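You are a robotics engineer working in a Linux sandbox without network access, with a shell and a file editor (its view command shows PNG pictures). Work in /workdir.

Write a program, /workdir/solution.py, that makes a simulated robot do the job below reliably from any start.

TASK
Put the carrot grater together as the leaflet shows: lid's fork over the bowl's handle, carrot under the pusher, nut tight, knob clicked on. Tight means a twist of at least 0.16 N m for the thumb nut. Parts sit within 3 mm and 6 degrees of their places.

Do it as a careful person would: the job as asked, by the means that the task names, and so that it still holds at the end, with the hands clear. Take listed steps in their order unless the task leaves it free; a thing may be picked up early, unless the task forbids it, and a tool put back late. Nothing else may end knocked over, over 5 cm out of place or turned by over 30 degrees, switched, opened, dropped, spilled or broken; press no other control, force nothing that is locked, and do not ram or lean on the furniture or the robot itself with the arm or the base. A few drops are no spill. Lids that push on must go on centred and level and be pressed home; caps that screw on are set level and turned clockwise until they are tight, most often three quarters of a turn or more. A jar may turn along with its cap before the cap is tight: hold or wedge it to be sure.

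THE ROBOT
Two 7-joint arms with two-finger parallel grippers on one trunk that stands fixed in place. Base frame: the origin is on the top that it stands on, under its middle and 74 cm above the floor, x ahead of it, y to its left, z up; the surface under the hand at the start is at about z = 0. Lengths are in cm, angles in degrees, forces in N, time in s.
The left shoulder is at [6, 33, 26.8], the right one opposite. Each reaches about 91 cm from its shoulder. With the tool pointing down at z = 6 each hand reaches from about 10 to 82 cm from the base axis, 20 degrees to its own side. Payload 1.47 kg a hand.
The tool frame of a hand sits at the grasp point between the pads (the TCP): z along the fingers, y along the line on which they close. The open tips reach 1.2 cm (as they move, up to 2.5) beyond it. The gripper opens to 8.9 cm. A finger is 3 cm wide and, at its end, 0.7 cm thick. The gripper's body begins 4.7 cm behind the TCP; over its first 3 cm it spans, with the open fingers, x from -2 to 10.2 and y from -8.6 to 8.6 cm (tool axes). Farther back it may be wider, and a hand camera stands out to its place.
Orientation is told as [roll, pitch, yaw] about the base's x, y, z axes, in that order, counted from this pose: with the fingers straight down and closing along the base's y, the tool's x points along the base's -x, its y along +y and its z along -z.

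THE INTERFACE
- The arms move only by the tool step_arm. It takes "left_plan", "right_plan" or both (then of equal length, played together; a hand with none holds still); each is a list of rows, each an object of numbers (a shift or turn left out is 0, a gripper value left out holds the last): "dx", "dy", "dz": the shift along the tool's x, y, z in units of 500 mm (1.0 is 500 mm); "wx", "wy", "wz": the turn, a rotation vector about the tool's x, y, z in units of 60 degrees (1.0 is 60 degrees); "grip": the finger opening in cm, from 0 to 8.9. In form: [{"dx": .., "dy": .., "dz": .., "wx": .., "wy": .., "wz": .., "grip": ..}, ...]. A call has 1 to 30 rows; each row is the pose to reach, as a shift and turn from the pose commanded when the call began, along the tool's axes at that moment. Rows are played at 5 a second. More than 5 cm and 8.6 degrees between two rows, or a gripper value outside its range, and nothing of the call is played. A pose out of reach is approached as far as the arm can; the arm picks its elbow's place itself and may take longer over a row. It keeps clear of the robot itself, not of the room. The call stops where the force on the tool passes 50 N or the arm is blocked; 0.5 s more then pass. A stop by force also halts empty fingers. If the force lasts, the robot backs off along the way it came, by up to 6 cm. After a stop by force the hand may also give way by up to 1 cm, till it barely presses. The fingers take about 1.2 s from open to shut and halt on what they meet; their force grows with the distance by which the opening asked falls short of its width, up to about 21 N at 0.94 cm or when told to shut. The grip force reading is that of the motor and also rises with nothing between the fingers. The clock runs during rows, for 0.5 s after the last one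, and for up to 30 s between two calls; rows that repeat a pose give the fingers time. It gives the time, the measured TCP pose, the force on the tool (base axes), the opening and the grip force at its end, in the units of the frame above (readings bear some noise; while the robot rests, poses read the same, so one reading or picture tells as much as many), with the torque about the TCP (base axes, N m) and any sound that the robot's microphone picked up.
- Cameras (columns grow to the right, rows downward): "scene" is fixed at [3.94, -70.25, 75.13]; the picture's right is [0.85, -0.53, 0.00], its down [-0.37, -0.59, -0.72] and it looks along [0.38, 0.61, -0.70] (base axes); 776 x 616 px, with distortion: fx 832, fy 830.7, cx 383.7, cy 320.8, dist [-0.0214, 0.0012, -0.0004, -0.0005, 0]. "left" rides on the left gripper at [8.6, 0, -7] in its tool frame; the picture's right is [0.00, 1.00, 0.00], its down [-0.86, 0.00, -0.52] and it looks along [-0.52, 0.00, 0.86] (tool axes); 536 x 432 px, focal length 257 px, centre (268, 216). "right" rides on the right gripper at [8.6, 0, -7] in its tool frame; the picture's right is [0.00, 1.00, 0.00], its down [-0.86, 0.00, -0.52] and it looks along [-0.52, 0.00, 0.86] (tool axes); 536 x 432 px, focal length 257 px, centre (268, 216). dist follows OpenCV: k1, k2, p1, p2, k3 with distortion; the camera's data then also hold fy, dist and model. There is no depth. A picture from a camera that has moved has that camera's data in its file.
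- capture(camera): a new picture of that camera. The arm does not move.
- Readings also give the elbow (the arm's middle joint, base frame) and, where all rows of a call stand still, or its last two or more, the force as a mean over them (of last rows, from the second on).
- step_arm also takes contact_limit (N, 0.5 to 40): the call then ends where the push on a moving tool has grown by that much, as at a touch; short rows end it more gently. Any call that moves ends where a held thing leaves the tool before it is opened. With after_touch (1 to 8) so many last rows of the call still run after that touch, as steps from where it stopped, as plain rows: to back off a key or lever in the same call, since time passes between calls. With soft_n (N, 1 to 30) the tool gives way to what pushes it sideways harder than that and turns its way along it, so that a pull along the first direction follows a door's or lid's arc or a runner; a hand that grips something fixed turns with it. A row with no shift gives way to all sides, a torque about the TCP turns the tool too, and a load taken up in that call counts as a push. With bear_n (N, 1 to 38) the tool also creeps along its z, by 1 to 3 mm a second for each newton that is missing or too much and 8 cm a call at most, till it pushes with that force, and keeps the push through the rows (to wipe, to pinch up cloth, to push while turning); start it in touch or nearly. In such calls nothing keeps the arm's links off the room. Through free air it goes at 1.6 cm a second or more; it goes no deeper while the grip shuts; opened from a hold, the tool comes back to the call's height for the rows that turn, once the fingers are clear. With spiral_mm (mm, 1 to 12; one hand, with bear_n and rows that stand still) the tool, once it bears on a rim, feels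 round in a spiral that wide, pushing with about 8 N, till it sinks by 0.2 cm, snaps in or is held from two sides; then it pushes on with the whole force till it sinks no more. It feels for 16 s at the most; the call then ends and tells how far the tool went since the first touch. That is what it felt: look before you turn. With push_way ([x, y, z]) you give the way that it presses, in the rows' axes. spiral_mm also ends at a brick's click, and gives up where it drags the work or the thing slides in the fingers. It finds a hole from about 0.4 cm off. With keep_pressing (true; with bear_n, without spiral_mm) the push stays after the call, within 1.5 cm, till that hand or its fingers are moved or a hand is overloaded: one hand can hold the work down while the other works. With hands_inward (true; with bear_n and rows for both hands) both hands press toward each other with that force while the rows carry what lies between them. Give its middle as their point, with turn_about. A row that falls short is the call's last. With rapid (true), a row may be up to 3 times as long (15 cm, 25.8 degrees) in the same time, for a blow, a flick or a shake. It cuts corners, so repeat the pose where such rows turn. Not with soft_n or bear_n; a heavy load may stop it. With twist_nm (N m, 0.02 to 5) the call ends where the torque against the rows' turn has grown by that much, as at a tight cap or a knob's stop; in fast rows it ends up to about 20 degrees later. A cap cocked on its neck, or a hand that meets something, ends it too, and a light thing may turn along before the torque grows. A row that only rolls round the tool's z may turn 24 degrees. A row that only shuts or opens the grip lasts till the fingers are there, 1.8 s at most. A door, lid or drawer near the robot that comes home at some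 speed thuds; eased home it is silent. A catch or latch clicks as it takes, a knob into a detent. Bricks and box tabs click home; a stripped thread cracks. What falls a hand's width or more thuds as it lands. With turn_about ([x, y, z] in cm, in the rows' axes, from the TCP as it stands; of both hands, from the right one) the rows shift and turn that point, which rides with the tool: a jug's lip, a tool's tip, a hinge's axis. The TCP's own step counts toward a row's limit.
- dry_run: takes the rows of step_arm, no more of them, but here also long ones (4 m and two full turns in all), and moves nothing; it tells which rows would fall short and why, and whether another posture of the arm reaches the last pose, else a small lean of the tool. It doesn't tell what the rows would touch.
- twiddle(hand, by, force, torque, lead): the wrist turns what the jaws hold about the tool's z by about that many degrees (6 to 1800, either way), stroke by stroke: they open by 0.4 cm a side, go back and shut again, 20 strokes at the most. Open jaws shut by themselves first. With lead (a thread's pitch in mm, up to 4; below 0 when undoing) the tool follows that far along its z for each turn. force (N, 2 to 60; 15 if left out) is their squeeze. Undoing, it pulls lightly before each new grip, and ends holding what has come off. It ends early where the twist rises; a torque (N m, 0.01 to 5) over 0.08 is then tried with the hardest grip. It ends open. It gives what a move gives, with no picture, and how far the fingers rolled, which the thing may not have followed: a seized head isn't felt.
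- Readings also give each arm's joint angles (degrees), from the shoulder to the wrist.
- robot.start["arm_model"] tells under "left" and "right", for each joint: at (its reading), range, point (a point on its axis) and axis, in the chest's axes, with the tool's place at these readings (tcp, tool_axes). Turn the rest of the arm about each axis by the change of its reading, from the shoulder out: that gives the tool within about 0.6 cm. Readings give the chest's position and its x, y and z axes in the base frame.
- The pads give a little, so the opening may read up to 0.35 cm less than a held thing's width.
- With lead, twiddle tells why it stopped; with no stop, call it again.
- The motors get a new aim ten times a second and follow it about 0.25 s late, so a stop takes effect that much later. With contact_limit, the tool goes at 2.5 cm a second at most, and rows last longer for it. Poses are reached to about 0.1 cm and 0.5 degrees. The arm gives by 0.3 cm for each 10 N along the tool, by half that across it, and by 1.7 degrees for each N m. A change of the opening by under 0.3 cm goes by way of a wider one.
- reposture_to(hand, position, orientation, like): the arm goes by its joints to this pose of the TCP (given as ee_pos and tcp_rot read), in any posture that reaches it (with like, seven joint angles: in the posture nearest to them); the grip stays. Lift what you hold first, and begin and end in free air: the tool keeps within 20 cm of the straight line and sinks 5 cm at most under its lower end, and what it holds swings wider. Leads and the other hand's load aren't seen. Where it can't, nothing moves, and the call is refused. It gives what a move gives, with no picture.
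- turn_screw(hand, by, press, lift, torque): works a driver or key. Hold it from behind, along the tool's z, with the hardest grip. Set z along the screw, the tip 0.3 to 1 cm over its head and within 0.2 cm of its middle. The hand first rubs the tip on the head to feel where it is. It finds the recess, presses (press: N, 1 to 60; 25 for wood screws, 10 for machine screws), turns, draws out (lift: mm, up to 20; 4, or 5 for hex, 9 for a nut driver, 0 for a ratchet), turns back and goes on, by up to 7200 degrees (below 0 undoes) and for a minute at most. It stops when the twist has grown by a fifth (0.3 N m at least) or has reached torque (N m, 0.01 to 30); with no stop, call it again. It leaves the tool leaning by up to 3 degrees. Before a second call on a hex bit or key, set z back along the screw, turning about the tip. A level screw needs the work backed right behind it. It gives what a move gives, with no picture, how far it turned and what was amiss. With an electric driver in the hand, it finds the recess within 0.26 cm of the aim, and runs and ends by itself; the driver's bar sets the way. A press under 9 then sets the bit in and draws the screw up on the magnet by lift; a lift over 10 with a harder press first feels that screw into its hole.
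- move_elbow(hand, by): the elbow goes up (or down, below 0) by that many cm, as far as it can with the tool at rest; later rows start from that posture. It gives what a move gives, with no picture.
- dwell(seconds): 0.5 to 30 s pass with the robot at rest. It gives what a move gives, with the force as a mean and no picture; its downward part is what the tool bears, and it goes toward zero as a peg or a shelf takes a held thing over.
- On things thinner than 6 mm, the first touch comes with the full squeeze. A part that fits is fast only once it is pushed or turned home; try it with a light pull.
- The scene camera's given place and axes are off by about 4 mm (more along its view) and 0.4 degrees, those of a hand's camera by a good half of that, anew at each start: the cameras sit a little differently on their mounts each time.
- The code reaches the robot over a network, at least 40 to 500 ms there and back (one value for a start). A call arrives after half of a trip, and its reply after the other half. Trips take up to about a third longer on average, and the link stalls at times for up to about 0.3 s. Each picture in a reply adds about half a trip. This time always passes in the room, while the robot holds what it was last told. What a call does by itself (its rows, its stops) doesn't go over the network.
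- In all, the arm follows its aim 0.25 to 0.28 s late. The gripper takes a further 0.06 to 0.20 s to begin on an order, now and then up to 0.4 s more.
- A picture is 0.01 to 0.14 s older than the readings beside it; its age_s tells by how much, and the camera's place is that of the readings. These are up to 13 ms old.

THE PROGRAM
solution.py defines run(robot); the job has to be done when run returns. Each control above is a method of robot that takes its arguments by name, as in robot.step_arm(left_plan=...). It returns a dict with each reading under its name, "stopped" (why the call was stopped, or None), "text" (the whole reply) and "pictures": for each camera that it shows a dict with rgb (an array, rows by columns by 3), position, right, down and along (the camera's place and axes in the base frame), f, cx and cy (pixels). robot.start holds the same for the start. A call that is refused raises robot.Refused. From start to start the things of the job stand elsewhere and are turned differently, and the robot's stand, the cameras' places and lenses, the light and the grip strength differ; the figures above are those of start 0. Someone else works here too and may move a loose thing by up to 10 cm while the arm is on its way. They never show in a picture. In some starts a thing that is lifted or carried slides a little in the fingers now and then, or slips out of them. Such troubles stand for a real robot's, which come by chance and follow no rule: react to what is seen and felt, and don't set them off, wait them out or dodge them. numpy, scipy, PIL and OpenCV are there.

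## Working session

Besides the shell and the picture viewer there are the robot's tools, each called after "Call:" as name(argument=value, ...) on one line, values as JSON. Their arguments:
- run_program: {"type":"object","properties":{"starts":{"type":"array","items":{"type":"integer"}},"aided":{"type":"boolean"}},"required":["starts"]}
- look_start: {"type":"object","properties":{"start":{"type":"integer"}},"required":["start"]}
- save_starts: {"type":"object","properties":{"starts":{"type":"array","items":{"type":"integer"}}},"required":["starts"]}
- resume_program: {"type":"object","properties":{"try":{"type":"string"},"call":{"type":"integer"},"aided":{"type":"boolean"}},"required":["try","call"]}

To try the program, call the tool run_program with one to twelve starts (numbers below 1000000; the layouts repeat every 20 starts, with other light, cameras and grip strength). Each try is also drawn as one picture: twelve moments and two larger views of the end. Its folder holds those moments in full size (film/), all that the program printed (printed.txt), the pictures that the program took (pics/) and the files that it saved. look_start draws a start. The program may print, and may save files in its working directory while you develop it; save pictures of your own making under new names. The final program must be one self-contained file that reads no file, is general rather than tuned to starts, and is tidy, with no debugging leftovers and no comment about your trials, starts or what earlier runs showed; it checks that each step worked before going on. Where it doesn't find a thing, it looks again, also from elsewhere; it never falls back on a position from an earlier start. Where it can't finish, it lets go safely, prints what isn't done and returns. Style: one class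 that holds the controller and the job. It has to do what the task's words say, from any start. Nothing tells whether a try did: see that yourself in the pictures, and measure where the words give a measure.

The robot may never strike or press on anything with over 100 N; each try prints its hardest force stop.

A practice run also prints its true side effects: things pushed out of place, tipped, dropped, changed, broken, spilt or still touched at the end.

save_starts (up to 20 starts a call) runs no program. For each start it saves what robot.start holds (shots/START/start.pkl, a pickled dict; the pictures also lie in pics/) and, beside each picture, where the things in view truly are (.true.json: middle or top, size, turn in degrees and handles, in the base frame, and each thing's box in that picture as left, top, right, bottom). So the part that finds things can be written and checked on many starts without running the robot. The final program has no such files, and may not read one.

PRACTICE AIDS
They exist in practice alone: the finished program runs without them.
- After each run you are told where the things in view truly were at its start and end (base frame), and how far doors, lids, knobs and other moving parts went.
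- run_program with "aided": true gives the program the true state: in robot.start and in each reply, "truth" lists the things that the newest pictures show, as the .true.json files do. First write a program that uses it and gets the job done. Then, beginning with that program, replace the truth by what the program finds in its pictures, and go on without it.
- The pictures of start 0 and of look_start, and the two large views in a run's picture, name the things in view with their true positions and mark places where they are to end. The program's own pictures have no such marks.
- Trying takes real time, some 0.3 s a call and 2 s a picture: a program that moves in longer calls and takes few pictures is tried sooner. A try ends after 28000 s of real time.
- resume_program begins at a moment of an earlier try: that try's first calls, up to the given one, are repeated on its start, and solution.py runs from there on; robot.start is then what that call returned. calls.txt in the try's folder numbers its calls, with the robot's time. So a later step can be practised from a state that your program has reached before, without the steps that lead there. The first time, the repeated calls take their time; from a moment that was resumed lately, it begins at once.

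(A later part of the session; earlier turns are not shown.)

```bash
cd /workdir; for r in runs/01[5-9]*_start0 runs/02[0-6]*_start0; do n=$(grep -c "   R \[" $r/printed.txt); [ $n -gt 0 ] && echo == $r $n && grep -B1 "   R \[" $r/printed.txt | grep -v "   R \[" | sed 's/call {} //' | cut -c1-118 | head -64; done
```

```text
== runs/017_start0 8
[39.52, 2.58, 18.32] [0.3, 0.3, 121.6] F [2.1, -0.9, -0.1] T [0.06, 0.02, 0.18] g 2.39 t 466.2 []
--
[39.48, 2.61, 18.32] [0.3, 0.5, 118.6] F [2.3, -1.6, -0.7] T [-0.02, -0.03, 0.2] g 2.39 t 467.7 []
--
[39.51, 2.59, 18.32] [0.4, 0.4, 115.6] F [2.5, -1.5, -1.4] T [-0.04, 0.09, 0.21] g 2.39 t 469.2 []
--
[39.53, 2.53, 18.35] [0.3, 0.4, 112.6] F [2.1, 0.5, 0.0] T [0.02, -0.03, 0.18] g 2.39 t 470.7 []
--
[39.5, 2.55, 18.35] [0.2, 0.5, 109.5] F [2.3, -0.9, 2.0] T [-0.02, -0.02, 0.18] g 2.39 t 472.2 []
--
[39.52, 2.55, 18.35] [0.3, 0.5, 106.5] F [1.7, 0.0, 0.1] T [0.01, 0.06, 0.19] g 2.39 t 473.7 []
--
[39.55, 2.54, 18.35] [0.4, 0.4, 103.9] F [1.3, 0.7, -0.3] T [0.0, 0.03, 0.18] g 2.39 t 475.2 []
--
[39.51, 2.52, 18.35] [0.3, 0.4, 100.6] F [1.0, -2.1, -0.1] T [-0.12, 0.12, 0.16] g 2.39 t 476.7 []
== runs/018_start0 3
[39.55, 2.6, 18.36] [0.1, 0.7, 60.7] F [-0.8, -1.4, 0.9] T [-0.01, 0.24, 0.22] g 2.44 t 479.9 []
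--
[39.53, 2.65, 18.34] [-0.1, 0.2, 20.8] F [-1.9, 3.0, 3.2] T [0.13, 0.07, 0.3] g 2.48 t 483.2 []
--
[39.55, 2.85, 18.32] [-0.3, 0.1, -19.4] F [-2.2, 4.6, 3.3] T [0.14, 0.03, 0.21] g 2.61 t 486.5 []
```

```bash
cd /workdir; ls; wc -l src/*.py dev/*.py; cat src/a_geometry.py src/b_models.py
```

```text
dev
pics
runs
shots
solution.py
src
start0
   216 src/a_geometry.py
   129 src/b_models.py
   282 src/c_vision.py
   108 src/d_planning.py
    57 src/e_grasps.py
   485 src/f_job.py
   125 dev/all.py
   100 dev/base.py
     4 dev/build.py
    15 dev/e1.py
    20 dev/e10.py
    10 dev/e2.py
     9 dev/e3.py
     6 dev/e4.py
    14 dev/e5.py
     7 dev/e6.py
    17 dev/e7.py
    13 dev/e8.py
    19 dev/e9.py
    21 dev/g1.py
    11 dev/held.py
    10 dev/k1.py
    25 dev/kin.py
    10 dev/layouts.py
    74 dev/lib.py
    22 dev/models.py
    16 dev/mont.py
    22 dev/ortho.py
    15 dev/overview.py
    17 dev/slide.py
    78 dev/t_log.py
    25 dev/t_survey.py
    18 dev/v1.py
    13 dev/v2.py
     9 dev/v3.py
    16 dev/v4.py
    19 dev/v5.py
    13 dev/v6.py
     9 dev/v7.py
     7 dev/zoom.py
  2086 total
"""Assembles the carrot grater with two arms and their hand cameras.

Every part has a small solid model. The models are fitted to the edges in the pictures, keep the
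hands clear of things, and give the grasps. Lengths are in cm, angles in degrees, forces in N.
"""
from types import SimpleNamespace as Record

import cv2
import numpy as np
from scipy.spatial.transform import Rotation

NOTHING, WHITE, STEEL, BLACK, ORANGE, GREEN, CLEAR, FINGER, WOOD, TABLE = range(10)
UP = np.array([0., 0., 1.])


# ---------------------------------------------------------------- poses (4 x 4 matrices)

def pose(place=(0, 0, 0), turn=(0, 0, 0)):
    """The pose at `place`, turned by the rotation vector `turn`."""
    result = np.eye(4)
    result[:3, :3] = Rotation.from_rotvec(turn, degrees=True).as_matrix()
    result[:3, 3] = place
    return result


def spin(angle):
    return pose(turn=(0, 0, angle))


def inverse(frame):
    return np.linalg.inv(frame)


def apply(frame, points):
    return np.asarray(points) @ frame[:3, :3].T + frame[:3, 3]


def nudged(frame, shift=(0, 0, 0), turn=(0, 0, 0)):
    """The pose shifted, and turned about its own origin, along the outer axes."""
    result = pose(turn=turn) @ frame
    result[:3, 3] = frame[:3, 3] + shift
    return result


def change(start, end):
    """The shift and turn (six numbers) that nudge `start` to `end`."""
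    turn = Rotation.from_matrix(end[:3, :3] @ start[:3, :3].T).as_rotvec(degrees=True)
    return np.r_[end[:3, 3] - start[:3, 3], turn]


def length(vector):
    return np.linalg.norm(vector, axis=-1)


def wrapped(angle, period=360):
    return (angle + period / 2) % period - period / 2


def bearing(vector):
    return np.degrees(np.arctan2(vector[..., 1], vector[..., 0]))


def lean(frame):
    """The angle between the z axis of a pose and the vertical."""
    return np.degrees(np.arccos(np.clip(frame[2, 2], -1, 1)))


def yaw(frame):
    """How far a pose is turned about the vertical."""
    return np.degrees(np.arctan2(frame[..., 1, 0] - frame[..., 0, 1], frame[..., 0, 0] + frame[..., 1, 1]))


def upright(frame):
    return pose(frame[:3, 3], (0, 0, yaw(frame)))


def raised(frame, height):
    return pose(height * UP) @ frame


def attitude(heading, tilt=0):
    """A hand that points down, its camera toward `heading`, leaning to that side by `tilt`."""
    return spin(heading) @ pose(turn=(0, tilt, 0)) @ pose(turn=(180, 0, 0))


# ---------------------------------------------------------------- solids
# A solid lists its edges as samples (point, step along the edge, the normals of both faces).
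# `hit` tells how far rays go till they meet it, `distance` how far points are from it.

def edge_line(start, end, normal, other):
    count = int(np.clip(length(end - start) / .2, 2, 40))
    step = (end - start) / count
    return [(start + step * (i + .5), step, normal, other) for i in range(count)]


def outside(*gaps):
    """The signed distance to a body, from the gaps to it along axes at right angles."""
    gaps = np.stack(gaps, axis=-1)
    return length(np.maximum(gaps, 0)) + np.minimum(gaps.max(axis=-1), 0)


def lathe(colour, profile, x=0.):
    """A solid of revolution about the upright through (x, 0); (r, z) runs anticlockwise."""
    first = np.array(profile, float)
    run = np.roll(first, -1, axis=0) - first
    normals = run[:, ::-1] * (1, -1) / length(run)[:, None]
    centre = np.array([x, 0, 0])
    rise = np.where(run[:, 1] == 0, 1e-3 * run[:, 0], run[:, 1])
    slope = run[:, 0] / rise
    (inner, low), (outer, high) = first.min(axis=0), first.max(axis=0)

    def swept(pair, angle):
        return np.array([pair[0] * np.cos(angle), pair[0] * np.sin(angle), pair[1]])

    edges = []
    for i, corner in enumerate(first):
        count = int(np.clip(corner[0] * 30, 20, 110)) if corner[0] else 0
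        for angle in np.linspace(0, 2 * np.pi, count, endpoint=False):
            step = swept((2 * np.pi * corner[0] / count, 0), angle + np.pi / 2)
            edges.append((centre + swept(corner, angle), step,
                          swept(normals[i - 1], angle), swept(normals[i], angle)))

    def contour(eye):
        eye, lines = eye - centre, []
        for corner, side, normal in zip(first, run, normals):
            if normal[0] > .3:
                cosine = (normal @ corner - normal[1] * eye[2]) / (normal[0] * length(eye[:2]) + 1e-9)
                for sign in (-1, 1) if abs(cosine) < .97 else ():
                    angle = np.arctan2(eye[1], eye[0]) + sign * np.arccos(cosine)
                    lines += edge_line(centre + swept(corner, angle), centre + swept(corner + side, angle),
                                       swept(normal, angle - .1), swept(normal, angle + .1))
        return lines

    def hit(eye, rays):
        eye = eye - centre
        radius, widening = first[:, 0] + slope * (eye[2] - first[:, 1]), slope * rays[:, 2:]
        a = (rays[:, :2] ** 2).sum(axis=1)[:, None] - widening ** 2
        b = (rays[:, :2] @ eye[:2])[:, None] - radius * widening
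        root = np.sqrt(b ** 2 - a * (eye[:2] @ eye[:2] - radius ** 2))
        reach = np.stack([(root - b) / a, (-root - b) / a])
        share = (eye[2] + reach * rays[:, 2:] - first[:, 1]) / rise
        return np.where((reach > 0) & (share >= 0) & (share <= 1), reach, np.inf).min(axis=(0, 2))

    def distance(points):
        radius, z = np.hypot(points[..., 0] - x, points[..., 1]), points[..., 2]
        return outside(np.maximum(radius - outer, inner - radius if inner else -np.inf),
                       np.maximum(low - z, z - high))

    return Record(colour=colour, edges=edges, contour=contour, hit=hit, distance=distance)


def rod(colour, radius, low, high, bore=0., x=0.):
    return lathe(colour, [(bore, low), (radius, low), (radius, high), (bore, high)], x)


def prism(colour, corners, low, high):
    """An upright prism on anticlockwise corners."""
    first = np.array(corners, float)
    run = np.roll(first, -1, axis=0) - first
    normals = np.c_[run[:, 1], -run[:, 0], np.zeros(len(run))] / length(run)[:, None]
    edges = []
    for i, (corner, side) in enumerate(zip(first, run)):
        edges += edge_line(np.r_[corner, high], np.r_[corner + side, high], normals[i], UP)
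        if high > low:
            edges += edge_line(np.r_[corner, low], np.r_[corner + side, low], normals[i], -UP)
            edges += edge_line(np.r_[corner, low], np.r_[corner, high], normals[i - 1], normals[i])

    def hit(eye, rays):
        start, facing = first - eye[:2], rays[:, :2] @ normals[:, :2].T
        reach = (start * normals[:, :2]).sum(axis=1) / facing
        share = (rays[:, :2] @ run.T * reach - (start * run).sum(axis=1)) / (run ** 2).sum(axis=1)
        crossed = (share >= 0) & (share < 1)
        z = eye[2] + reach * rays[:, 2:]
        nearest = np.where(crossed & (reach > 0) & (z >= low) & (z <= high), reach, np.inf).min(axis=1)
        face = (np.clip(eye[2], low, high) - eye[2]) / rays[:, 2]
        on_face = (face > 0) & ((crossed & (reach > face[:, None])).sum(axis=1) % 2 == 1)
        return np.where(on_face, np.minimum(face, nearest), nearest)

    def distance(points):
        beyond = points[:, :2] @ normals[:, :2].T - (first * normals[:, :2]).sum(axis=1)
        return outside(beyond.max(axis=1), np.maximum(low - points[:, 2], points[:, 2] - high))

    return Record(colour=colour, edges=edges, contour=lambda eye: [], hit=hit, distance=distance)


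def block(colour, xs, ys, zs):
    return prism(colour, [(xs[0], ys[0]), (xs[1], ys[0]), (xs[1], ys[1]), (xs[0], ys[1])], *zs)


def square(colour, half, low, high):
    return block(colour, (-half, half), (-half, half), (low, high))


def shape(*solids, marks=()):
    """A rigid thing. `marks` are seen by their edges but hide nothing (holes, clear plastic)."""
    drawn = solids + tuple(marks)
    edges = np.array([edge for solid in drawn for edge in solid.edges])
    colours = np.concatenate([[solid.colour] * len(solid.edges) for solid in drawn])
    middle = (edges[:, 0].min(axis=0) + edges[:, 0].max(axis=0)) / 2
    return Record(solids=solids, drawn=drawn, edges=edges, colours=colours, middle=middle,
                  radius=length(edges[:, 0] - middle).max())


def cast(scene, eye, rays):
    """How far each ray goes in a scene of (shape, pose) pairs, and the colour that it meets."""
    depth, colour = np.full(len(rays), np.inf), np.full(len(rays), NOTHING)
    for form, place in scene:
        origin, local = apply(inverse(place), eye), rays @ place[:3, :3]
        near = np.flatnonzero(length(np.cross(local, form.middle - origin)) < form.radius + .1)
        for solid in form.solids if len(near) else ():
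            with np.errstate(all='ignore'):
                reach = solid.hit(origin, local[near])
            first = reach < depth[near]
            depth[near[first]], colour[near[first]] = reach[first], solid.colour
    return depth, colour


# ---------------------------------------------------------------- the grater
# A part's z axis runs up from its foot. The bowl's handle, the lid's fork and the crank's arm
# point along x. `seat` is the part's place in the frame of the bowl.

def part(form, sign, period, leans=(0,), pinch=(0, 0, 0, 0), tips=(), seat=(0, 0, 0), key=None, catches=()):
    """A part, and how it is found, held and put in.

    sign: a round patch (colour, place, radius) that gives it away in a picture.
    period: it looks the same every so many degrees; 0 if it is round.
    leans: the angles at which it can rest.
    pinch: the cylinder (x, radius, low, high) for the pads, which end at one of the heights `tips`.
    key: the part and the period that it has to be lined up with.
    catches: the heights over the seat where it can catch, and the part that it must meet there.
    """
    return Record(form=form, sign=sign, period=period, leans=leans, tips=tips, seat=pose(seat), key=key,
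                  pinch=Record(**dict(zip(('x', 'radius', 'low', 'high'), pinch))), catches=catches)


LOBES = [radius * spin(45 * i + angle)[:2, 0]
         for i in range(8) for radius, angle in ((1.28, -7), (1.28, 7), (1.15, 22.5))]
CHUTE_X, PIN_X = -4.615, 5.84

PARTS = {
    'bowl': part(
        shape(rod(WHITE, 8.013, .63, 6.6, 7.634), rod(WHITE, 7.68, .63, 1.1), rod(STEEL, .472, 1.1, 4.01),
              block(GREEN, (8, 10.79), (-.844, .844), (5.135, 6.5))),
        sign=(STEEL, (0, 0, 5.5), 7.5), period=360),
    'spindle': part(
        shape(rod(WHITE, 1.12, 0, 3.75), rod(WHITE, 1.8, 3.75, 3.97), square(WHITE, .58, 3.97, 5.2),
              rod(WHITE, .57, 5.2, 12.83), square(STEEL, .398, 12.83, 14.05), rod(STEEL, .255, 14.05, 15.38)),
        sign=(WHITE, (0, 0, 3.3), 1.5), period=90, leans=(0, 97.7), pinch=(0, .58, 5.6, 12.8), tips=(9.2, 7.5),
        seat=(0, 0, .8), catches=((3.21, 'bowl'),)),
    'disc': part(
        shape(rod(STEEL, 6.97, 0, .31), rod(ORANGE, 1.495, .31, 1.52), marks=[square(ORANGE, .624, 1.52, 1.52)]),
        sign=(ORANGE, (0, 0, .9), 1.5), period=90, pinch=(0, 1.5, .31, 1.52), tips=(.5,),
        seat=(0, 0, 4.8), key=('spindle', 90),
        catches=((11.38, 'spindle'), (10.05, 'spindle'), (8.83, 'spindle'), (1.2, 'bowl'))),
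    'lid': part(
        shape(rod(GREEN, 1.95, 1.61, 5.45, 1.62, CHUTE_X), rod(GREEN, 1.195, 1.61, 2.82, .665),
              block(GREEN, (8.14, 9.63), (-1.485, 1.485), (1.29, 1.62)),
              block(GREEN, (8.45, 9.63), (1.1, 1.485), (.07, 1.29)),
              block(GREEN, (8.45, 9.63), (-1.485, -1.1), (.07, 1.29)), rod(CLEAR, 8.23, 1.2, 1.61)),
        sign=(GREEN, (CHUTE_X, 0, 3.5), 1.9), period=360, pinch=(CHUTE_X, 1.87, 1.61, 5.45), tips=(1.95,),
        seat=(0, 0, 5.4), key=('bowl', 360),
        catches=((9.58, 'spindle'), (8.25, 'spindle'), (7.03, 'spindle'), (1.1, 'bowl'))),
    'carrot': part(
        shape(lathe(ORANGE, [(0, 0), (1.24, 0), (1.4, 3.8), (0, 3.8)])),
        sign=(ORANGE, (0, 0, 1.9), 1.4), period=0, leans=(0, 87.6), pinch=(0, 1.39, 0, 3.8), tips=(2.2, 1.5),
        seat=(CHUTE_X, 0, 5.11), catches=((5.74, 'lid'),)),
    'pusher': part(
        shape(rod(WHITE, 1.5, .12, 3.18), rod(WHITE, 1.9, 3.18, 4.385)),
        sign=(WHITE, (0, 0, 2.5), 1.7), period=0, leans=(0, 82.8), pinch=(0, 1.9, 3.18, 4.385), tips=(2.6, 2.2),
        seat=(CHUTE_X, 0, 8.91), catches=((1.82, 'lid'),)),
    'crank': part(
        shape(rod(ORANGE, 1.185, 0, 1.49), block(ORANGE, (.9, 6.66), (-.67, .67), (.16, 1.085)),
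              rod(STEEL, .335, 1.085, 2.57, x=PIN_X), marks=[square(ORANGE, .427, 1.49, 1.49)]),
        sign=(ORANGE, (0, 0, .8), 1.2), period=360, pinch=(0, 1.19, 0, 1.49), tips=(.25,),
        seat=(0, 0, 13.6), key=('spindle', 90), catches=((2.58, 'spindle'), (1.25, 'spindle'))),
    'nut': part(
        shape(prism(BLACK, LOBES, 0, 1.4), marks=[rod(BLACK, .32, 1.39, 1.4)]),
        sign=(BLACK, (0, 0, .7), 1.2), period=45, pinch=(0, 1.24, 0, 1.4), tips=(.25,),
        seat=(0, 0, 15.6), catches=((.58, 'spindle'),)),
    'knob': part(
        shape(lathe(GREEN, [(0, 0), (1.075, 0), (1.075, 1.8), (1.18, 2.48), (.84, 3.04), (0, 3.04)])),
        sign=(GREEN, (0, 0, 1.7), 1.15), period=0, leans=(0, 87.5), pinch=(0, 1.17, 1.2, 2.7), tips=(.8, .4),
        seat=(PIN_X, 0, 14.7), catches=((1.47, 'crank'),)),
}

# How far built-in parts can shift and turn between two looks.
PLAY = {'bowl': (.05, .05, .003, .001, .001, .3), 'spindle': (.01, .01, .003, .7, .7, 5),
        'lid': (.05, .05, .05, .2, .2, .5), 'crank': (.03, .03, .03, 1, 1, 3)}


# ---------------------------------------------------------------- the robot and the room

BASES = {'left': np.array([6., 33, 0]), 'right': np.array([6., -33, 0])}
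CAMERA = pose((8.6, 0, -7)) @ pose(turn=(0, -31.15, 0)) @ spin(90)
WIDE = 8.9


def fingertip(opening):
    """How far the fingers reach beyond the TCP."""
    return np.sqrt(5.5 ** 2 - (opening / 2 - .8) ** 2) - 3


def fingers(opening):
    """The fingers as the hand's camera sees them."""
    end, blocks = fingertip(opening), []
    for side in (-1, 1):
        for wide, thick, ahead, behind in ((1.55, .8, .05, 3.9), (1.4, 1.5, -.9, 9), (1.4, 4.5, -4.8, 9)):
            ys = sorted((side * opening / 2, side * (opening / 2 + thick)))
            blocks.append(block(FINGER, (-wide, wide), ys, (end - behind, end + ahead)))
    return shape(*blocks)


def beads(start, end, radius):
    """Balls (x, y, z, radius) along a line."""
    count = int(np.ceil(length(np.subtract(end, start)) / radius / 1.2)) + 1
    return np.c_[np.linspace(start, end, count), np.full(count, radius)]


def hand_balls(opening):
    """Balls that fill the hand and the wrist, in the frame of the tool."""
    end, half = fingertip(opening), opening / 2
    finger = [beads((x, half + .35, end - .35), (x, half + .35, end - 1.2), .35) for x in np.linspace(-1.2, 1.2, 5)]
    finger += [beads((x, half + .7, end - 1.7), (x, half + .7, end - 5), .7) for x in (-.85, 0, .85)]
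    finger += [beads((0, half + 1.4, end - 5), (0, half + 4, end - 8), 1.4),
               beads((0, half + 4, end - 8), (0, 4, -7.5), 1.5),
               beads((.6, 3, -7.3), (.3, 2.5, -11), 3), beads((0, 1.7, -12), (0, 1.3, -16), 4.2)]
    finger = np.concatenate(finger)
    return np.concatenate([
        finger, finger * (1, -1, 1, 1), beads((.6, 0, -7.3), (.3, 0, -11), 3),
        beads((-4.2, 0, -10), (-4.2, 0, -11), 2.8), beads((9.3, 0, -8.6), (9.3, 0, -8.6), 2.8),
        beads((8, 0, -9.7), (3.7, 0, -12.5), 1.6), beads((0, 0, -18), (0, 0, -27), 5.2)])


POST = shape(rod(NOTHING, 6, 0, 100))
ARM_FOOT = shape(rod(NOTHING, 6.4, 0, 1.5), rod(NOTHING, 5, 1.5, 16), rod(NOTHING, 7, 16, 30))
FIXTURES = [(POST, pose())] + [(ARM_FOOT, pose(base)) for base in BASES.values()]

# These share the bowl's axes. The board's frame lies under the bowl, the leaflet's on its lower edge.
TOP = shape(block(TABLE, (-59, 59), (-45, 35), (-4, -1)))
BOARD = shape(block(WOOD, (-31, 31), (-18, 14), (-1, 0)))
PEG = shape(block(WOOD, (-27, -26), (8.5, 9.5), (0, 2.8)))
WALL = shape(block(NOTHING, (-90, 90), (35, 40), (-1, 120)), block(NOTHING, (-90, 90), (7, 35), (64, 120)))
LEAFLET = shape(block(WHITE, (-21, 21), (0, 30), (0, 0)))
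LEAFLET_BULK = shape(block(NOTHING, (-21, 21), (0, 30), (-12, -.05)))
LEAFLET_PLACE = pose((0, 15.9, -.4), (60, 0, 0))
```

```bash
cd /workdir; cat src/c_vision.py
```

```text
# ---------------------------------------------------------------- colours

def hues(rgb):
    """Redness, blueness and lightness, as logarithms."""
    red, green, blue = np.moveaxis(np.log(np.maximum(rgb, 0) + 6), -1, 0)
    return np.stack([red - green, blue - green, (red + green + blue) / 3], axis=-1)


def table_tint(views):
    """The hues of the table top as one camera shows them, found by way of the board's wood."""
    samples = np.concatenate([hues(view.rgb[::4, ::4]).reshape(-1, 3) for view in views])
    tint = np.array([.23, -.38, 0])
    for step, radius in (((0, 0), .16), ((0, 0), .1), ((-.3, .29), .06), ((0, 0), .04)):
        near = length(samples[:, :2] - tint[:2] - step) < radius
        if near.any():
            tint = np.median(samples[near], axis=0)
    return tint


def likeness(rgb, tint):
    """How well each pixel suits each of the colours, from 0 to 1."""
    def over(value, softness):
        return np.clip(.5 + value / softness, 0, 1)

    red, blue, light = np.moveaxis(hues(rgb) - tint, -1, 0)
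    orange = over(np.maximum(red - .44, .845 * red + .535 * blue - .22), .08)
    green = over(-red - .3 * blue - .08, .08)
    table = over(.055 - np.hypot(red, blue), .04)
    wood = over(red - blue - .47, .08) * (1 - orange) * (1 - green)
    grey = 1 - np.maximum.reduce([orange, green, table, wood])
    dark = np.maximum(grey * over(-.05 - light, .5), over(-1.2 - light, .3) * (1 - orange) * (1 - green))
    pale = grey * over(light + .85, .2)
    return np.stack([np.ones_like(grey), pale, grey, dark, orange, green, grey, dark, wood, table])


# ---------------------------------------------------------------- fitting models to pictures
# A view holds the picture (`rgb`), the camera (`eye`, `focal`, `centre`), the pose of its hand
# (`tool`) and the other things that stood around then (`scene`).

def altered(view, **changes):
    return Record(**{**vars(view), **changes})


def tinted(view, tint):
    """The view with its colours sorted out."""
    return altered(view, tint=tint, suits=np.float16(likeness(cv2.GaussianBlur(view.rgb, (0, 0), .7), tint)))


def project(view, points):
    local = apply(inverse(view.eye), points)
    return view.focal * local[..., :2] / np.maximum(local[..., 2:], .1) + view.centre, local


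def sight(view, pixels):
    rays = np.c_[(pixels - view.centre) / view.focal, np.ones(len(pixels))] @ view.eye[:3, :3].T
    return rays / length(rays)[:, None]


def in_picture(view, pixels, margin):
    """The lowest rows don't count: they can show the camera's housing."""
    return ((pixels > margin) & (pixels < np.multiply(view.rgb.shape[1::-1], (1, .93)) - margin)).all(axis=-1)


def outline(view, form, place):
    """The edges of a thing that a view should show: where, and between which colours."""
    eye = apply(inverse(place), view.eye[:3, 3])
    edges = np.concatenate([form.edges] + [np.reshape(s.contour(eye), (-1, 4, 3)) for s in form.drawn])
    facing = np.einsum('nij,nj->ni', edges[:, 2:], eye - edges[:, 0]) > 0
    crease = facing.all(axis=1) & ((edges[:, 2] * edges[:, 3]).sum(axis=1) < .85)
    lifted = edges[:, 0] + .012 * (edges[:, 2:] * facing[..., None]).sum(axis=1)
    pixels = project(view, apply(place, edges[:, 0]))[0]
    steps = project(view, apply(place, edges[:, 0] + edges[:, 1] * .1))[0] * 10 - pixels * 10
    keep = (crease | (facing[:, 0] != facing[:, 1])) & in_picture(view, pixels, 4)
    points, pixels, steps = edges[keep, 0], pixels[keep], steps[keep]
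    normals = steps[:, ::-1] * (1, -1) / (length(steps)[:, None] + 1e-9)
    direct = apply(place, lifted[keep]) - view.eye[:3, 3]
    rays = np.r_[direct / length(direct)[:, None],
                 sight(view, pixels - 1.5 * normals), sight(view, pixels + 1.5 * normals)]
    depth, colours = (a.reshape(3, -1) for a in cast([(form, place)] + view.scene, view.eye[:3, 3], rays))
    shown = (depth[0] > length(direct) - .03) & ~(depth[1:] < length(direct) - 2.5).any(axis=0)
    return Record(points=points[shown], pixels=pixels[shown], normals=normals[shown],
                  weights=np.minimum(length(steps[shown]) / 2, 1.5), sides=colours[1:, shown].T)


def find_edges(view, edges, reach):
    """The best few edges in the picture across each expected edge: their offsets and quality."""
    offsets = np.arange(-reach - 2.5, reach + 2.6, .5)
    across, along = edges.normals[:, None], edges.normals[:, None, ::-1] * (1, -1)
    strip = 0
    for aside in (-1.2, 0, 1.2):
        spots = (edges.pixels[:, None] + offsets[:, None] * across + aside * along).astype(np.float32)
        strip = strip + cv2.remap(view.rgb, spots, None, cv2.INTER_CUBIC, borderMode=cv2.BORDER_REPLICATE) / 3
    slope = length(strip[:, 3:-1] - strip[:, 1:-3] + (strip[:, 4:] - strip[:, :-4]) / 2) / 2
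    before, here, after = slope[:, 2:-4], slope[:, 3:-3], slope[:, 4:-2]
    peak = (here > before) & (here >= after)
    found = offsets[5:-5] + .25 * (before - after) / np.minimum(before - 2 * here + after, -1e-6)
    quality = peak * here ** 2 / (here ** 2 + (3 + .025 * strip[:, 5:-5].mean(axis=2)) ** 2)
    suits, row = .3 + .7 * likeness(strip, view.tint), np.arange(len(strip))
    quality *= suits[edges.sides[:, 0], row, 1:-9] * suits[edges.sides[:, 1], row, 9:-1]
    best = np.argsort(-quality / (1 + (found / reach) ** 2), axis=1)[:, :4]
    return np.take_along_axis(found, best, 1), np.take_along_axis(quality, best, 1)


def edge_equations(view, edges, found, place, blur):
    """Normal equations that pull a thing (first six unknowns) and the camera onto found edges."""
    points = apply(place, edges.points)
    pixels, local = project(view, points)
    misses = found[0] - ((pixels - edges.pixels) * edges.normals).sum(axis=1)[:, None]
    beliefs = found[1] * np.exp(-.5 * (misses / blur) ** 2)
    total = beliefs.sum(axis=1)
    miss, weights = (beliefs * misses).sum(axis=1) / (total + 1e-9), edges.weights * total / (total + .15)
    pull = np.c_[edges.normals, -(edges.normals * local[:, :2]).sum(axis=1) / local[:, 2]]
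    pull *= view.focal / local[:, 2:]
    outer = pull @ view.eye[:3, :3].T
    slopes = np.c_[outer, np.radians(np.cross(points - place[:3, 3], outer)),
                   -pull, -np.radians(np.cross(local, pull))]
    weighted = slopes.T * weights / blur ** 2
    return weighted @ slopes, weighted @ miss, edges.weights @ beliefs.max(axis=1)


def fit(form, guess, views, spread, reach=6, held=False, play=1e-6):
    """Moves a thing from `guess` onto the edges in the views.

    `spread` is the doubt in the guess along and about the outer axes, `play` that in the camera's
    mount, whose correction is `remount`. A held thing is placed in the frame of the hand.
    `support` is the share of its edges that the pictures bear out.
    """
    prior = np.diag(1 / np.square(np.r_[spread, [play] * 6]))
    place, remount = guess, pose()
    for reach in [reach] + [r for r in (6, 2.5) if r < reach]:
        traced = []
        for view in views:
            frame = view.tool if held else pose()
            edges = outline(altered(view, eye=view.eye @ remount), form, frame @ place)
            if len(edges.points):
                traced.append((view, inverse(frame) @ view.eye, edges, find_edges(view, edges, reach)))
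        for blur in np.geomspace(reach / 2, max(reach / 6, .7), 7):
            matrix, vector, borne = prior, prior @ np.r_[change(place, guess), change(remount, pose())], 0.
            for view, eye, edges, found in traced:
                terms = edge_equations(altered(view, eye=eye @ remount), edges, found, place, blur)
                matrix, vector, borne = matrix + terms[0], vector + terms[1], borne + terms[2]
            steps = np.linalg.solve(matrix, vector).reshape(4, 3)
            place, remount = nudged(place, *steps[:2]), remount @ pose(*steps[2:])
    expected = sum(edges.weights.sum() for _, _, edges, _ in traced)
    return Record(pose=place, remount=remount, doubt=np.sqrt(np.diag(np.linalg.inv(matrix))),
                  support=borne / (expected + 3), expected=expected)


# ---------------------------------------------------------------- finding things

def staged(view, scene):
    """The view with more things in it. A coarse grid holds their `depth` and their `known` colour."""
    row, column = np.mgrid[2:view.rgb.shape[0]:4, 2:view.rgb.shape[1]:4]
    met = cast(scene, view.eye[:3, 3], sight(view, np.c_[column.ravel(), row.ravel()]))
    depth, colour = (values.reshape(row.shape) for values in met)
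    return altered(view, scene=view.scene + scene, depth=np.minimum(depth, view.depth),
                   known=np.where(depth < view.depth, colour, view.known))


def screened(view, colour):
    """The view with the `open` pixels: those where a thing of that colour would stand out."""
    alike = (colour,) if colour in (ORANGE, GREEN, BLACK) else (WHITE, STEEL, CLEAR)
    free = ~np.isin(view.known, (NOTHING, FINGER) + alike)
    free = cv2.erode(np.uint8(free), np.ones((3, 3)))
    return altered(view, open=cv2.resize(free, view.rgb.shape[1::-1], interpolation=cv2.INTER_NEAREST) > 0)


def match(kind, places, views):
    """For each pose: how well a part covers its own colours in the views, and stands out from them."""
    form, every = kind.form, len(kind.form.edges) // 150 + 1
    inner = (form.edges[:, 0] - .15 * form.edges[:, 2:].sum(axis=1))[::every]
    points = places[:, None, :3, 3] + inner @ places[:, :3, :3].transpose(0, 2, 1)
    around = np.array([spin(angle)[:2, 0] for angle in range(0, 360, 15)])
    colours = np.r_[form.colours[::every], [kind.sign[0]] * len(around)]
    weights = np.bincount(form.colours[::every])[form.colours[::every]] ** -.7
    weights = np.r_[weights / weights.sum(), [-.6 / len(around)] * len(around)]
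    total, count = 0., .3
    for view in views:
        pixels = project(view, points)[0]
        halo = np.take_along_axis(pixels, (pixels @ around.T).argmax(axis=1)[..., None], 1) + 5 * around
        pixels = np.concatenate([pixels, halo], axis=1)
        inside = in_picture(view, pixels, 1)
        column, row = np.moveaxis(np.int32(pixels + .5) * inside[..., None], -1, 0)
        inside &= view.open[row, column]
        total = total + (view.suits[colours, row, column] * inside) @ weights
        count = count + inside @ np.maximum(weights, 0)
    return total / count


def patches(view, colour, radius):
    """Rays through round patches of a colour, about `radius` wide, and the height of the ground."""
    mask = np.uint8((view.suits[colour] > .5) & view.open)
    _, labels, stats, _ = cv2.connectedComponentsWithStats(1 - mask, connectivity=4)
    mask[stats[labels, cv2.CC_STAT_AREA] < 60 * radius ** 2] = 1
    width = cv2.GaussianBlur(cv2.distanceTransform(mask, cv2.DIST_L2, 5), (0, 0), 1)
    row, column = np.nonzero((width == cv2.dilate(width, np.ones((9, 9)))) & (width > 2))
    rays, reach = sight(view, np.c_[column, row]), view.depth[row // 4, column // 4]
    size = width[row, column] * reach / view.focal / radius
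    good = (size > .45) & (size < 1.9) & (rays[:, 2] < -.3)
    rays, centres = rays[good], sight(view, np.c_[column, row][good] // 4 * 4 + 2)
    return zip(rays, view.eye[2, 3] + reach[good] * centres[:, 2])


def guesses(kind, views):
    """Likely poses of a part, the best first."""
    colour, spot, radius = kind.sign
    rests = [np.array([spin(turn) @ pose(turn=(0, tip, 0)) for turn in range(0, 360 if tip else kind.period or 1, 10)])
             for tip in kind.leans]
    found = []
    for view in views:
        for ray, ground in patches(view, colour, radius):
            for rest in rests:
                height = ground + apply(rest[0], spot)[2] - apply(rest[0], kind.form.edges[:, 0])[:, 2].min(initial=0)
                places = rest.copy()
                places[:, :3, 3] = view.eye[:3, 3] + ray * (height - view.eye[2, 3]) / ray[2] - rest[:, :3, :3] @ spot
                scores = match(kind, places, views)
                found.append((scores.max(), places[scores.argmax()]))
    kept = []
    for score, place in sorted(found, key=lambda pair: -pair[0]):
        if score > .2 and all(length(place[:3, 3] - other[:3, 3]) > 1 or abs(lean(place) - lean(other)) > 20
                              for other in kept):
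            kept.append(place)
    return kept


def best_views(form, place, views, count):
    """The views that show most of a thing."""
    def shown(view):
        pixels, local = project(view, apply(place, form.edges[::5, 0]))
        inside = in_picture(view, pixels, 4)
        column, row = np.int32(pixels[inside]).T // 4
        return ((view.depth[row, column] > length(local[inside]) - 3) / length(local[inside])).sum()

    return sorted(views, key=shown)[-count:]


def twins(kind, place, views):
    """The poses of a part that are easily taken for `place`."""
    if 45 < lean(place) < 135:
        middle = apply(place, kind.form.middle)
        return [place, pose(middle, (0, 0, 180)) @ pose(-middle) @ place]
    if kind.period == 360:
        turned = np.array([place @ spin(angle) for angle in range(0, 360, 5)])
        return [place, turned[match(kind, turned, views).argmax()]]
    return [place @ spin(angle) for angle in np.arange(0, kind.period or 1, 23)]


def best(fits):
    return max(fits, key=lambda result: result.support)


def grounded(kind, place, view):
    """A part moved along the line of sight till it rests on what is under it."""
    middle, points = apply(place, kind.form.middle), apply(place, kind.form.edges[::7, 0])
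    rays = (points - middle) * (.5, .5, 0) - 20 * UP
    depth = cast(view.scene[1:], middle + 20 * UP, rays / length(rays)[:, None])[0]
    heights = middle[2] + 20 - 20 * depth / length(rays)
    ground = heights[heights < middle[2] + 1].max(initial=-1)
    way = middle - view.eye[:3, 3]
    return nudged(place, way * np.clip(ground - min(points[:, 2].min(), place[2, 3]), -1.5, 1.5) / min(way[2], -3))


def settle(kind, guess, views):
    """Fits a part that rests on something near a guess."""
    views = [screened(view, kind.sign[0]) for view in views]
    first = grounded(kind, fit(kind.form, guess, views, (.7, .7, .2, .01, .01, 5), 10).pose, views[-1])
    level = best(fit(kind.form, twin, views, (.3, .3, .02, .01, .01, 8)) for twin in twins(kind, first, views))
    tipped = fit(kind.form, level.pose, views, (.3, .3, .3, 4, 4, 5))
    result = tipped if tipped.support > 1.12 * level.support else level
    return altered(result, score=result.support + .5 * match(kind, result.pose[None], views)[0])


def find(kind, views):
    """The best fit of a part anywhere in the views, or None."""
    views, trials = [screened(view, kind.sign[0]) for view in views], []
    for guess in guesses(kind, views)[:6]:
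        near = best_views(kind.form, guess, views, 3)
        result = fit(kind.form, guess, near, (.7, .7, .3, .01, .01, 5), 9)
        trials.append((result.support + .5 * match(kind, result.pose[None], near)[0], result.pose, near))
    fits = [settle(kind, place, near) for _, place, near in sorted(trials, key=lambda trial: trial[0])[-2:]]
    return max(fits, key=lambda result: result.score, default=None)
```

```bash
cd /workdir; cat src/d_planning.py src/e_grasps.py
```

```text
# ---------------------------------------------------------------- routes

def polar(hand, tool):
    """A tool pose as its arm sees it: radius, azimuth, height, the wrist's roll and two leans."""
    heading, offset = yaw(tool @ attitude(0)), tool[:3, 3] - BASES[hand]
    return np.r_[length(offset[:2]), bearing(offset), offset[2], wrapped(heading - bearing(offset)),
                 change(pose(), spin(-heading) @ tool @ attitude(0))[3:5]]


def from_polar(hand, values):
    radius, azimuth, height, roll, *leans = values
    return (pose(BASES[hand], (0, 0, azimuth)) @ pose((radius, 0, height), (0, 0, roll))
            @ pose(turn=(*leans, 0)) @ attitude(0))


def swing(hand, start, end, step):
    """Poses round the arm's foot from `start` to `end`, about `step` apart, that begin and end gently."""
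    first = polar(hand, start)
    way = polar(hand, end) - first
    distance = length([way[0], way[2], np.radians(way[1]) * max(first[0], first[0] + way[0])])
    turn = abs(way[1] + way[3]) + length(way[4:])
    shares = np.linspace(0, 1, int(max(distance / step, turn / (2.2 + step))) + 2)[1:]
    return [from_polar(hand, first + way * share ** 2 * (3 - 2 * share)) for share in shares]


def line(start, end, step):
    """Poses along the straight way from `start` to `end`, at most `step` apart."""
    way = change(start, end)
    count = int(max(length(way[:3]) / step, length(way[3:]) / 4)) + 1
    return [nudged(start, *(way * share).reshape(2, 3)) for share in np.linspace(0, 1, count + 1)[1:]]


def nearest(poses, tool):
    """The pose on a way that a tool has got to."""
    def apart(place):
        return length(change(place, tool) * (1, 1, 1, .05, .05, .05))

    index = min(range(len(poses)), key=lambda i: apart(poses[i]))
    around = poses[max(index - 1, 0):index + 2]
    return min((place for pair in zip(around, around[1:]) for place in [pair[0]] + line(*pair, .03)), key=apart)


def descent(start, end, catches):
    """Heights on the way down, close together near the catches and the end."""
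    heights = [start]
    while heights[-1] > end:
        careful = any(-.35 < heights[-1] - catch < .75 for catch in (*catches, end + .1))
        heights.append(max(heights[-1] - (.09 if careful else .4), end))
    return heights


def rows(start, poses):
    """The poses as rows of step_arm."""
    steps = [change(pose(), inverse(start) @ place) / (50, 50, 50, 60, 60, 60) for place in poses]
    return [dict(zip(('dx', 'dy', 'dz', 'wx', 'wy', 'wz'), step.tolist())) for step in steps]


def gap(centres, radii, scene):
    """The least distance between some balls and a scene, up to 5 cm."""
    least = 5.
    for form, place in scene:
        local = apply(inverse(place), centres)
        near = length(local - form.middle) < form.radius + radii + least
        for solid in form.solids if near.any() else ():
            least = min(least, (solid.distance(local[near]) - radii[near]).min())
    return least


def clearance(hand, tools, balls, scene):
    """The least distance between a scene and the balls of a hand, with its wrist, at some poses."""
    tools = np.reshape(tools, (-1, 4, 4))
    centres = tools[:, None, :3, 3] + balls[:, :3] @ tools[:, :3, :3].transpose(0, 2, 1)
    axis = tools[:, :3, 2]
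    wrist = tools[:, :3, 3] - 27 * axis
    inward = BASES[hand] + 50 * UP - wrist
    inward -= axis * (inward * axis).sum(axis=1)[:, None]
    housing = wrist + 7.6 * inward / length(inward)[:, None]
    return gap(np.r_[centres.reshape(-1, 3), housing],
               np.r_[np.tile(balls[:, 3], len(tools)), np.full(len(tools), 5.5)], scene)


def route(hand, start, end, balls, scene, step, lowest):
    """The lowest clear way between two poses, as legs: up, across and down. None if there is none."""
    margin = min(1.5, clearance(hand, [start, end], balls, scene)) - .2
    for level in np.arange(max(min(start[2, 3], end[2, 3]), lowest), 50, 2.5):
        first, last = (raised(tool, max(level - tool[2, 3], 0)) for tool in (start, end))
        if clearance(hand, line(start, first, 2) + swing(hand, first, last, 1.5) + line(last, end, 2),
                     balls, scene) > margin:
            legs = line(start, first, step), swing(hand, first, last, step), line(last, end, step)
            return [leg for leg, needed in zip(legs, (level > start[2, 3], True, level > end[2, 3])) if needed]
    return None


def strain(hand, tools):
    """How awkward poses are for an arm: about 1 when they are hard, and endless out of reach."""
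    offset = tools[..., :3, 3] - BASES[hand]
    roll, wrist = wrapped(yaw(tools @ attitude(0)) - bearing(offset)), offset - 27 * tools[..., :3, 2]
    near, far = length(wrist[..., :2]), length(wrist - 27 * UP)
    outward = (tools[..., :2, 2] * offset[..., :2]).sum(axis=-1) / length(offset[..., :2])
    cost = ((roll / 150) ** 4 + (np.maximum(25 - near, 0) / 10) ** 2 + (np.maximum(far - 45, 0) / 22) ** 2
            + (np.maximum(outward - .4, 0) / .4) ** 2)
    return np.where((abs(roll) > 160) | (abs(bearing(offset)) > 110) | (far > 70) | (near < 12), np.inf, cost)


def viewpoint(spot, distance, heading, tilt):
    """The tool pose whose camera looks straight at `spot`."""
    return pose(spot) @ attitude(heading, tilt) @ pose(-CAMERA[:3, 3] - distance * CAMERA[:3, 2])

# ---------------------------------------------------------------- grasps

def holds(kind, lying):
    """Ways to pinch a part with the camera toward its x axis: their cost, and the tool in its frame."""
    pinch = kind.pinch
    for tilt in (-55, -45, -35, 35, 45, 55) if lying else (0, -15, 15, -30, 30, -40, 40, -50, 50):
        sine, cosine = abs(np.sin(np.radians(tilt))), np.cos(np.radians(tilt))
        for tip in kind.tips:
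            for aside in (1, .4, 0, -.4, -.8) if lying else (min(abs(tilt) / 35, 1),):
                low = tip + (1.5 - aside) * sine
                high = low + min((1.5 + aside) / max(sine, .01), 3.5 / cosine)
                contact = min(high, pinch.high) - max(low, pinch.low)
                if contact > .5:
                    cost = .3 * (tilt / 45) ** 2 + .2 * (tilt > 0) + .4 / contact + .02 * kind.tips.index(tip)
                    yield cost, (pose((0, 0, low)) @ attitude(0, tilt)
                                 @ pose((-aside * np.sign(tilt), 0, -fingertip(2 * pinch.radius))))


def tip_height(kind, grip):
    """The height of the fingers' lowest corner over the foot of a held part."""
    end = fingertip(2 * kind.pinch.radius)
    return apply(inverse(grip), [(-1.5, 0, end), (1.5, 0, end)])[:, 2].min()


def grasps(kind, start, goals, ground, others, fits):
    """Grasps that take a part from `start` to one of the `goals`, the easiest first.

    The hand may come close to the `ground` but should keep off the `others`.
    `fits(hand, grip, goal)` tells whether there is room for the hand at a goal.
    """
    lying, width = lean(start) > 45, 2 * kind.pinch.radius
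    costs, options = [], []
    for cost, hold in holds(kind, lying):
        upper_side = bearing(start[2, :2]) + 180 * (hold[0, 2] > 0)
        for turn in (upper_side,) if lying else range(0, 360, 15):
            grasp = pose((kind.pinch.x, 0, 0), (0, 0, turn)) @ hold
            for hand in BASES:
                costs.append(cost + strain(hand, start @ grasp) + strain(hand, np.array(goals) @ grasp))
                options.append((hand, grasp))
    itself, hover = [(kind.form, start)], max(apply(start, kind.form.edges[:, 0])[:, 2].max() / 2, 5)
    for margin, spare in ((.7, 2.2), (.1, 1.2)):
        done, wide, narrow = set(), hand_balls(width + spare), hand_balls(width + .5)
        for index in np.argsort(costs, axis=None)[:np.isfinite(costs).sum()]:
            option, goal = divmod(index, len(goals))
            if option in done:
                continue
            hand, grasp = options[option]
            tools = [raised(start @ grasp, height) for height in (0, 1, 2.5, hover)]
            if (clearance(hand, tools[0], narrow, ground + itself) < .1
                    or clearance(hand, tools, wide, ground + itself) < .1
                    or clearance(hand, tools, wide, others) < margin):
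                done.add(option)
            elif fits(hand, inverse(grasp), goals[goal]):
                done.add(option)
                yield Record(hand=hand, tool=tools[0], hover=tools[-1], grip=inverse(grasp),
                             opening=width + spare, goal=goals[goal])
```

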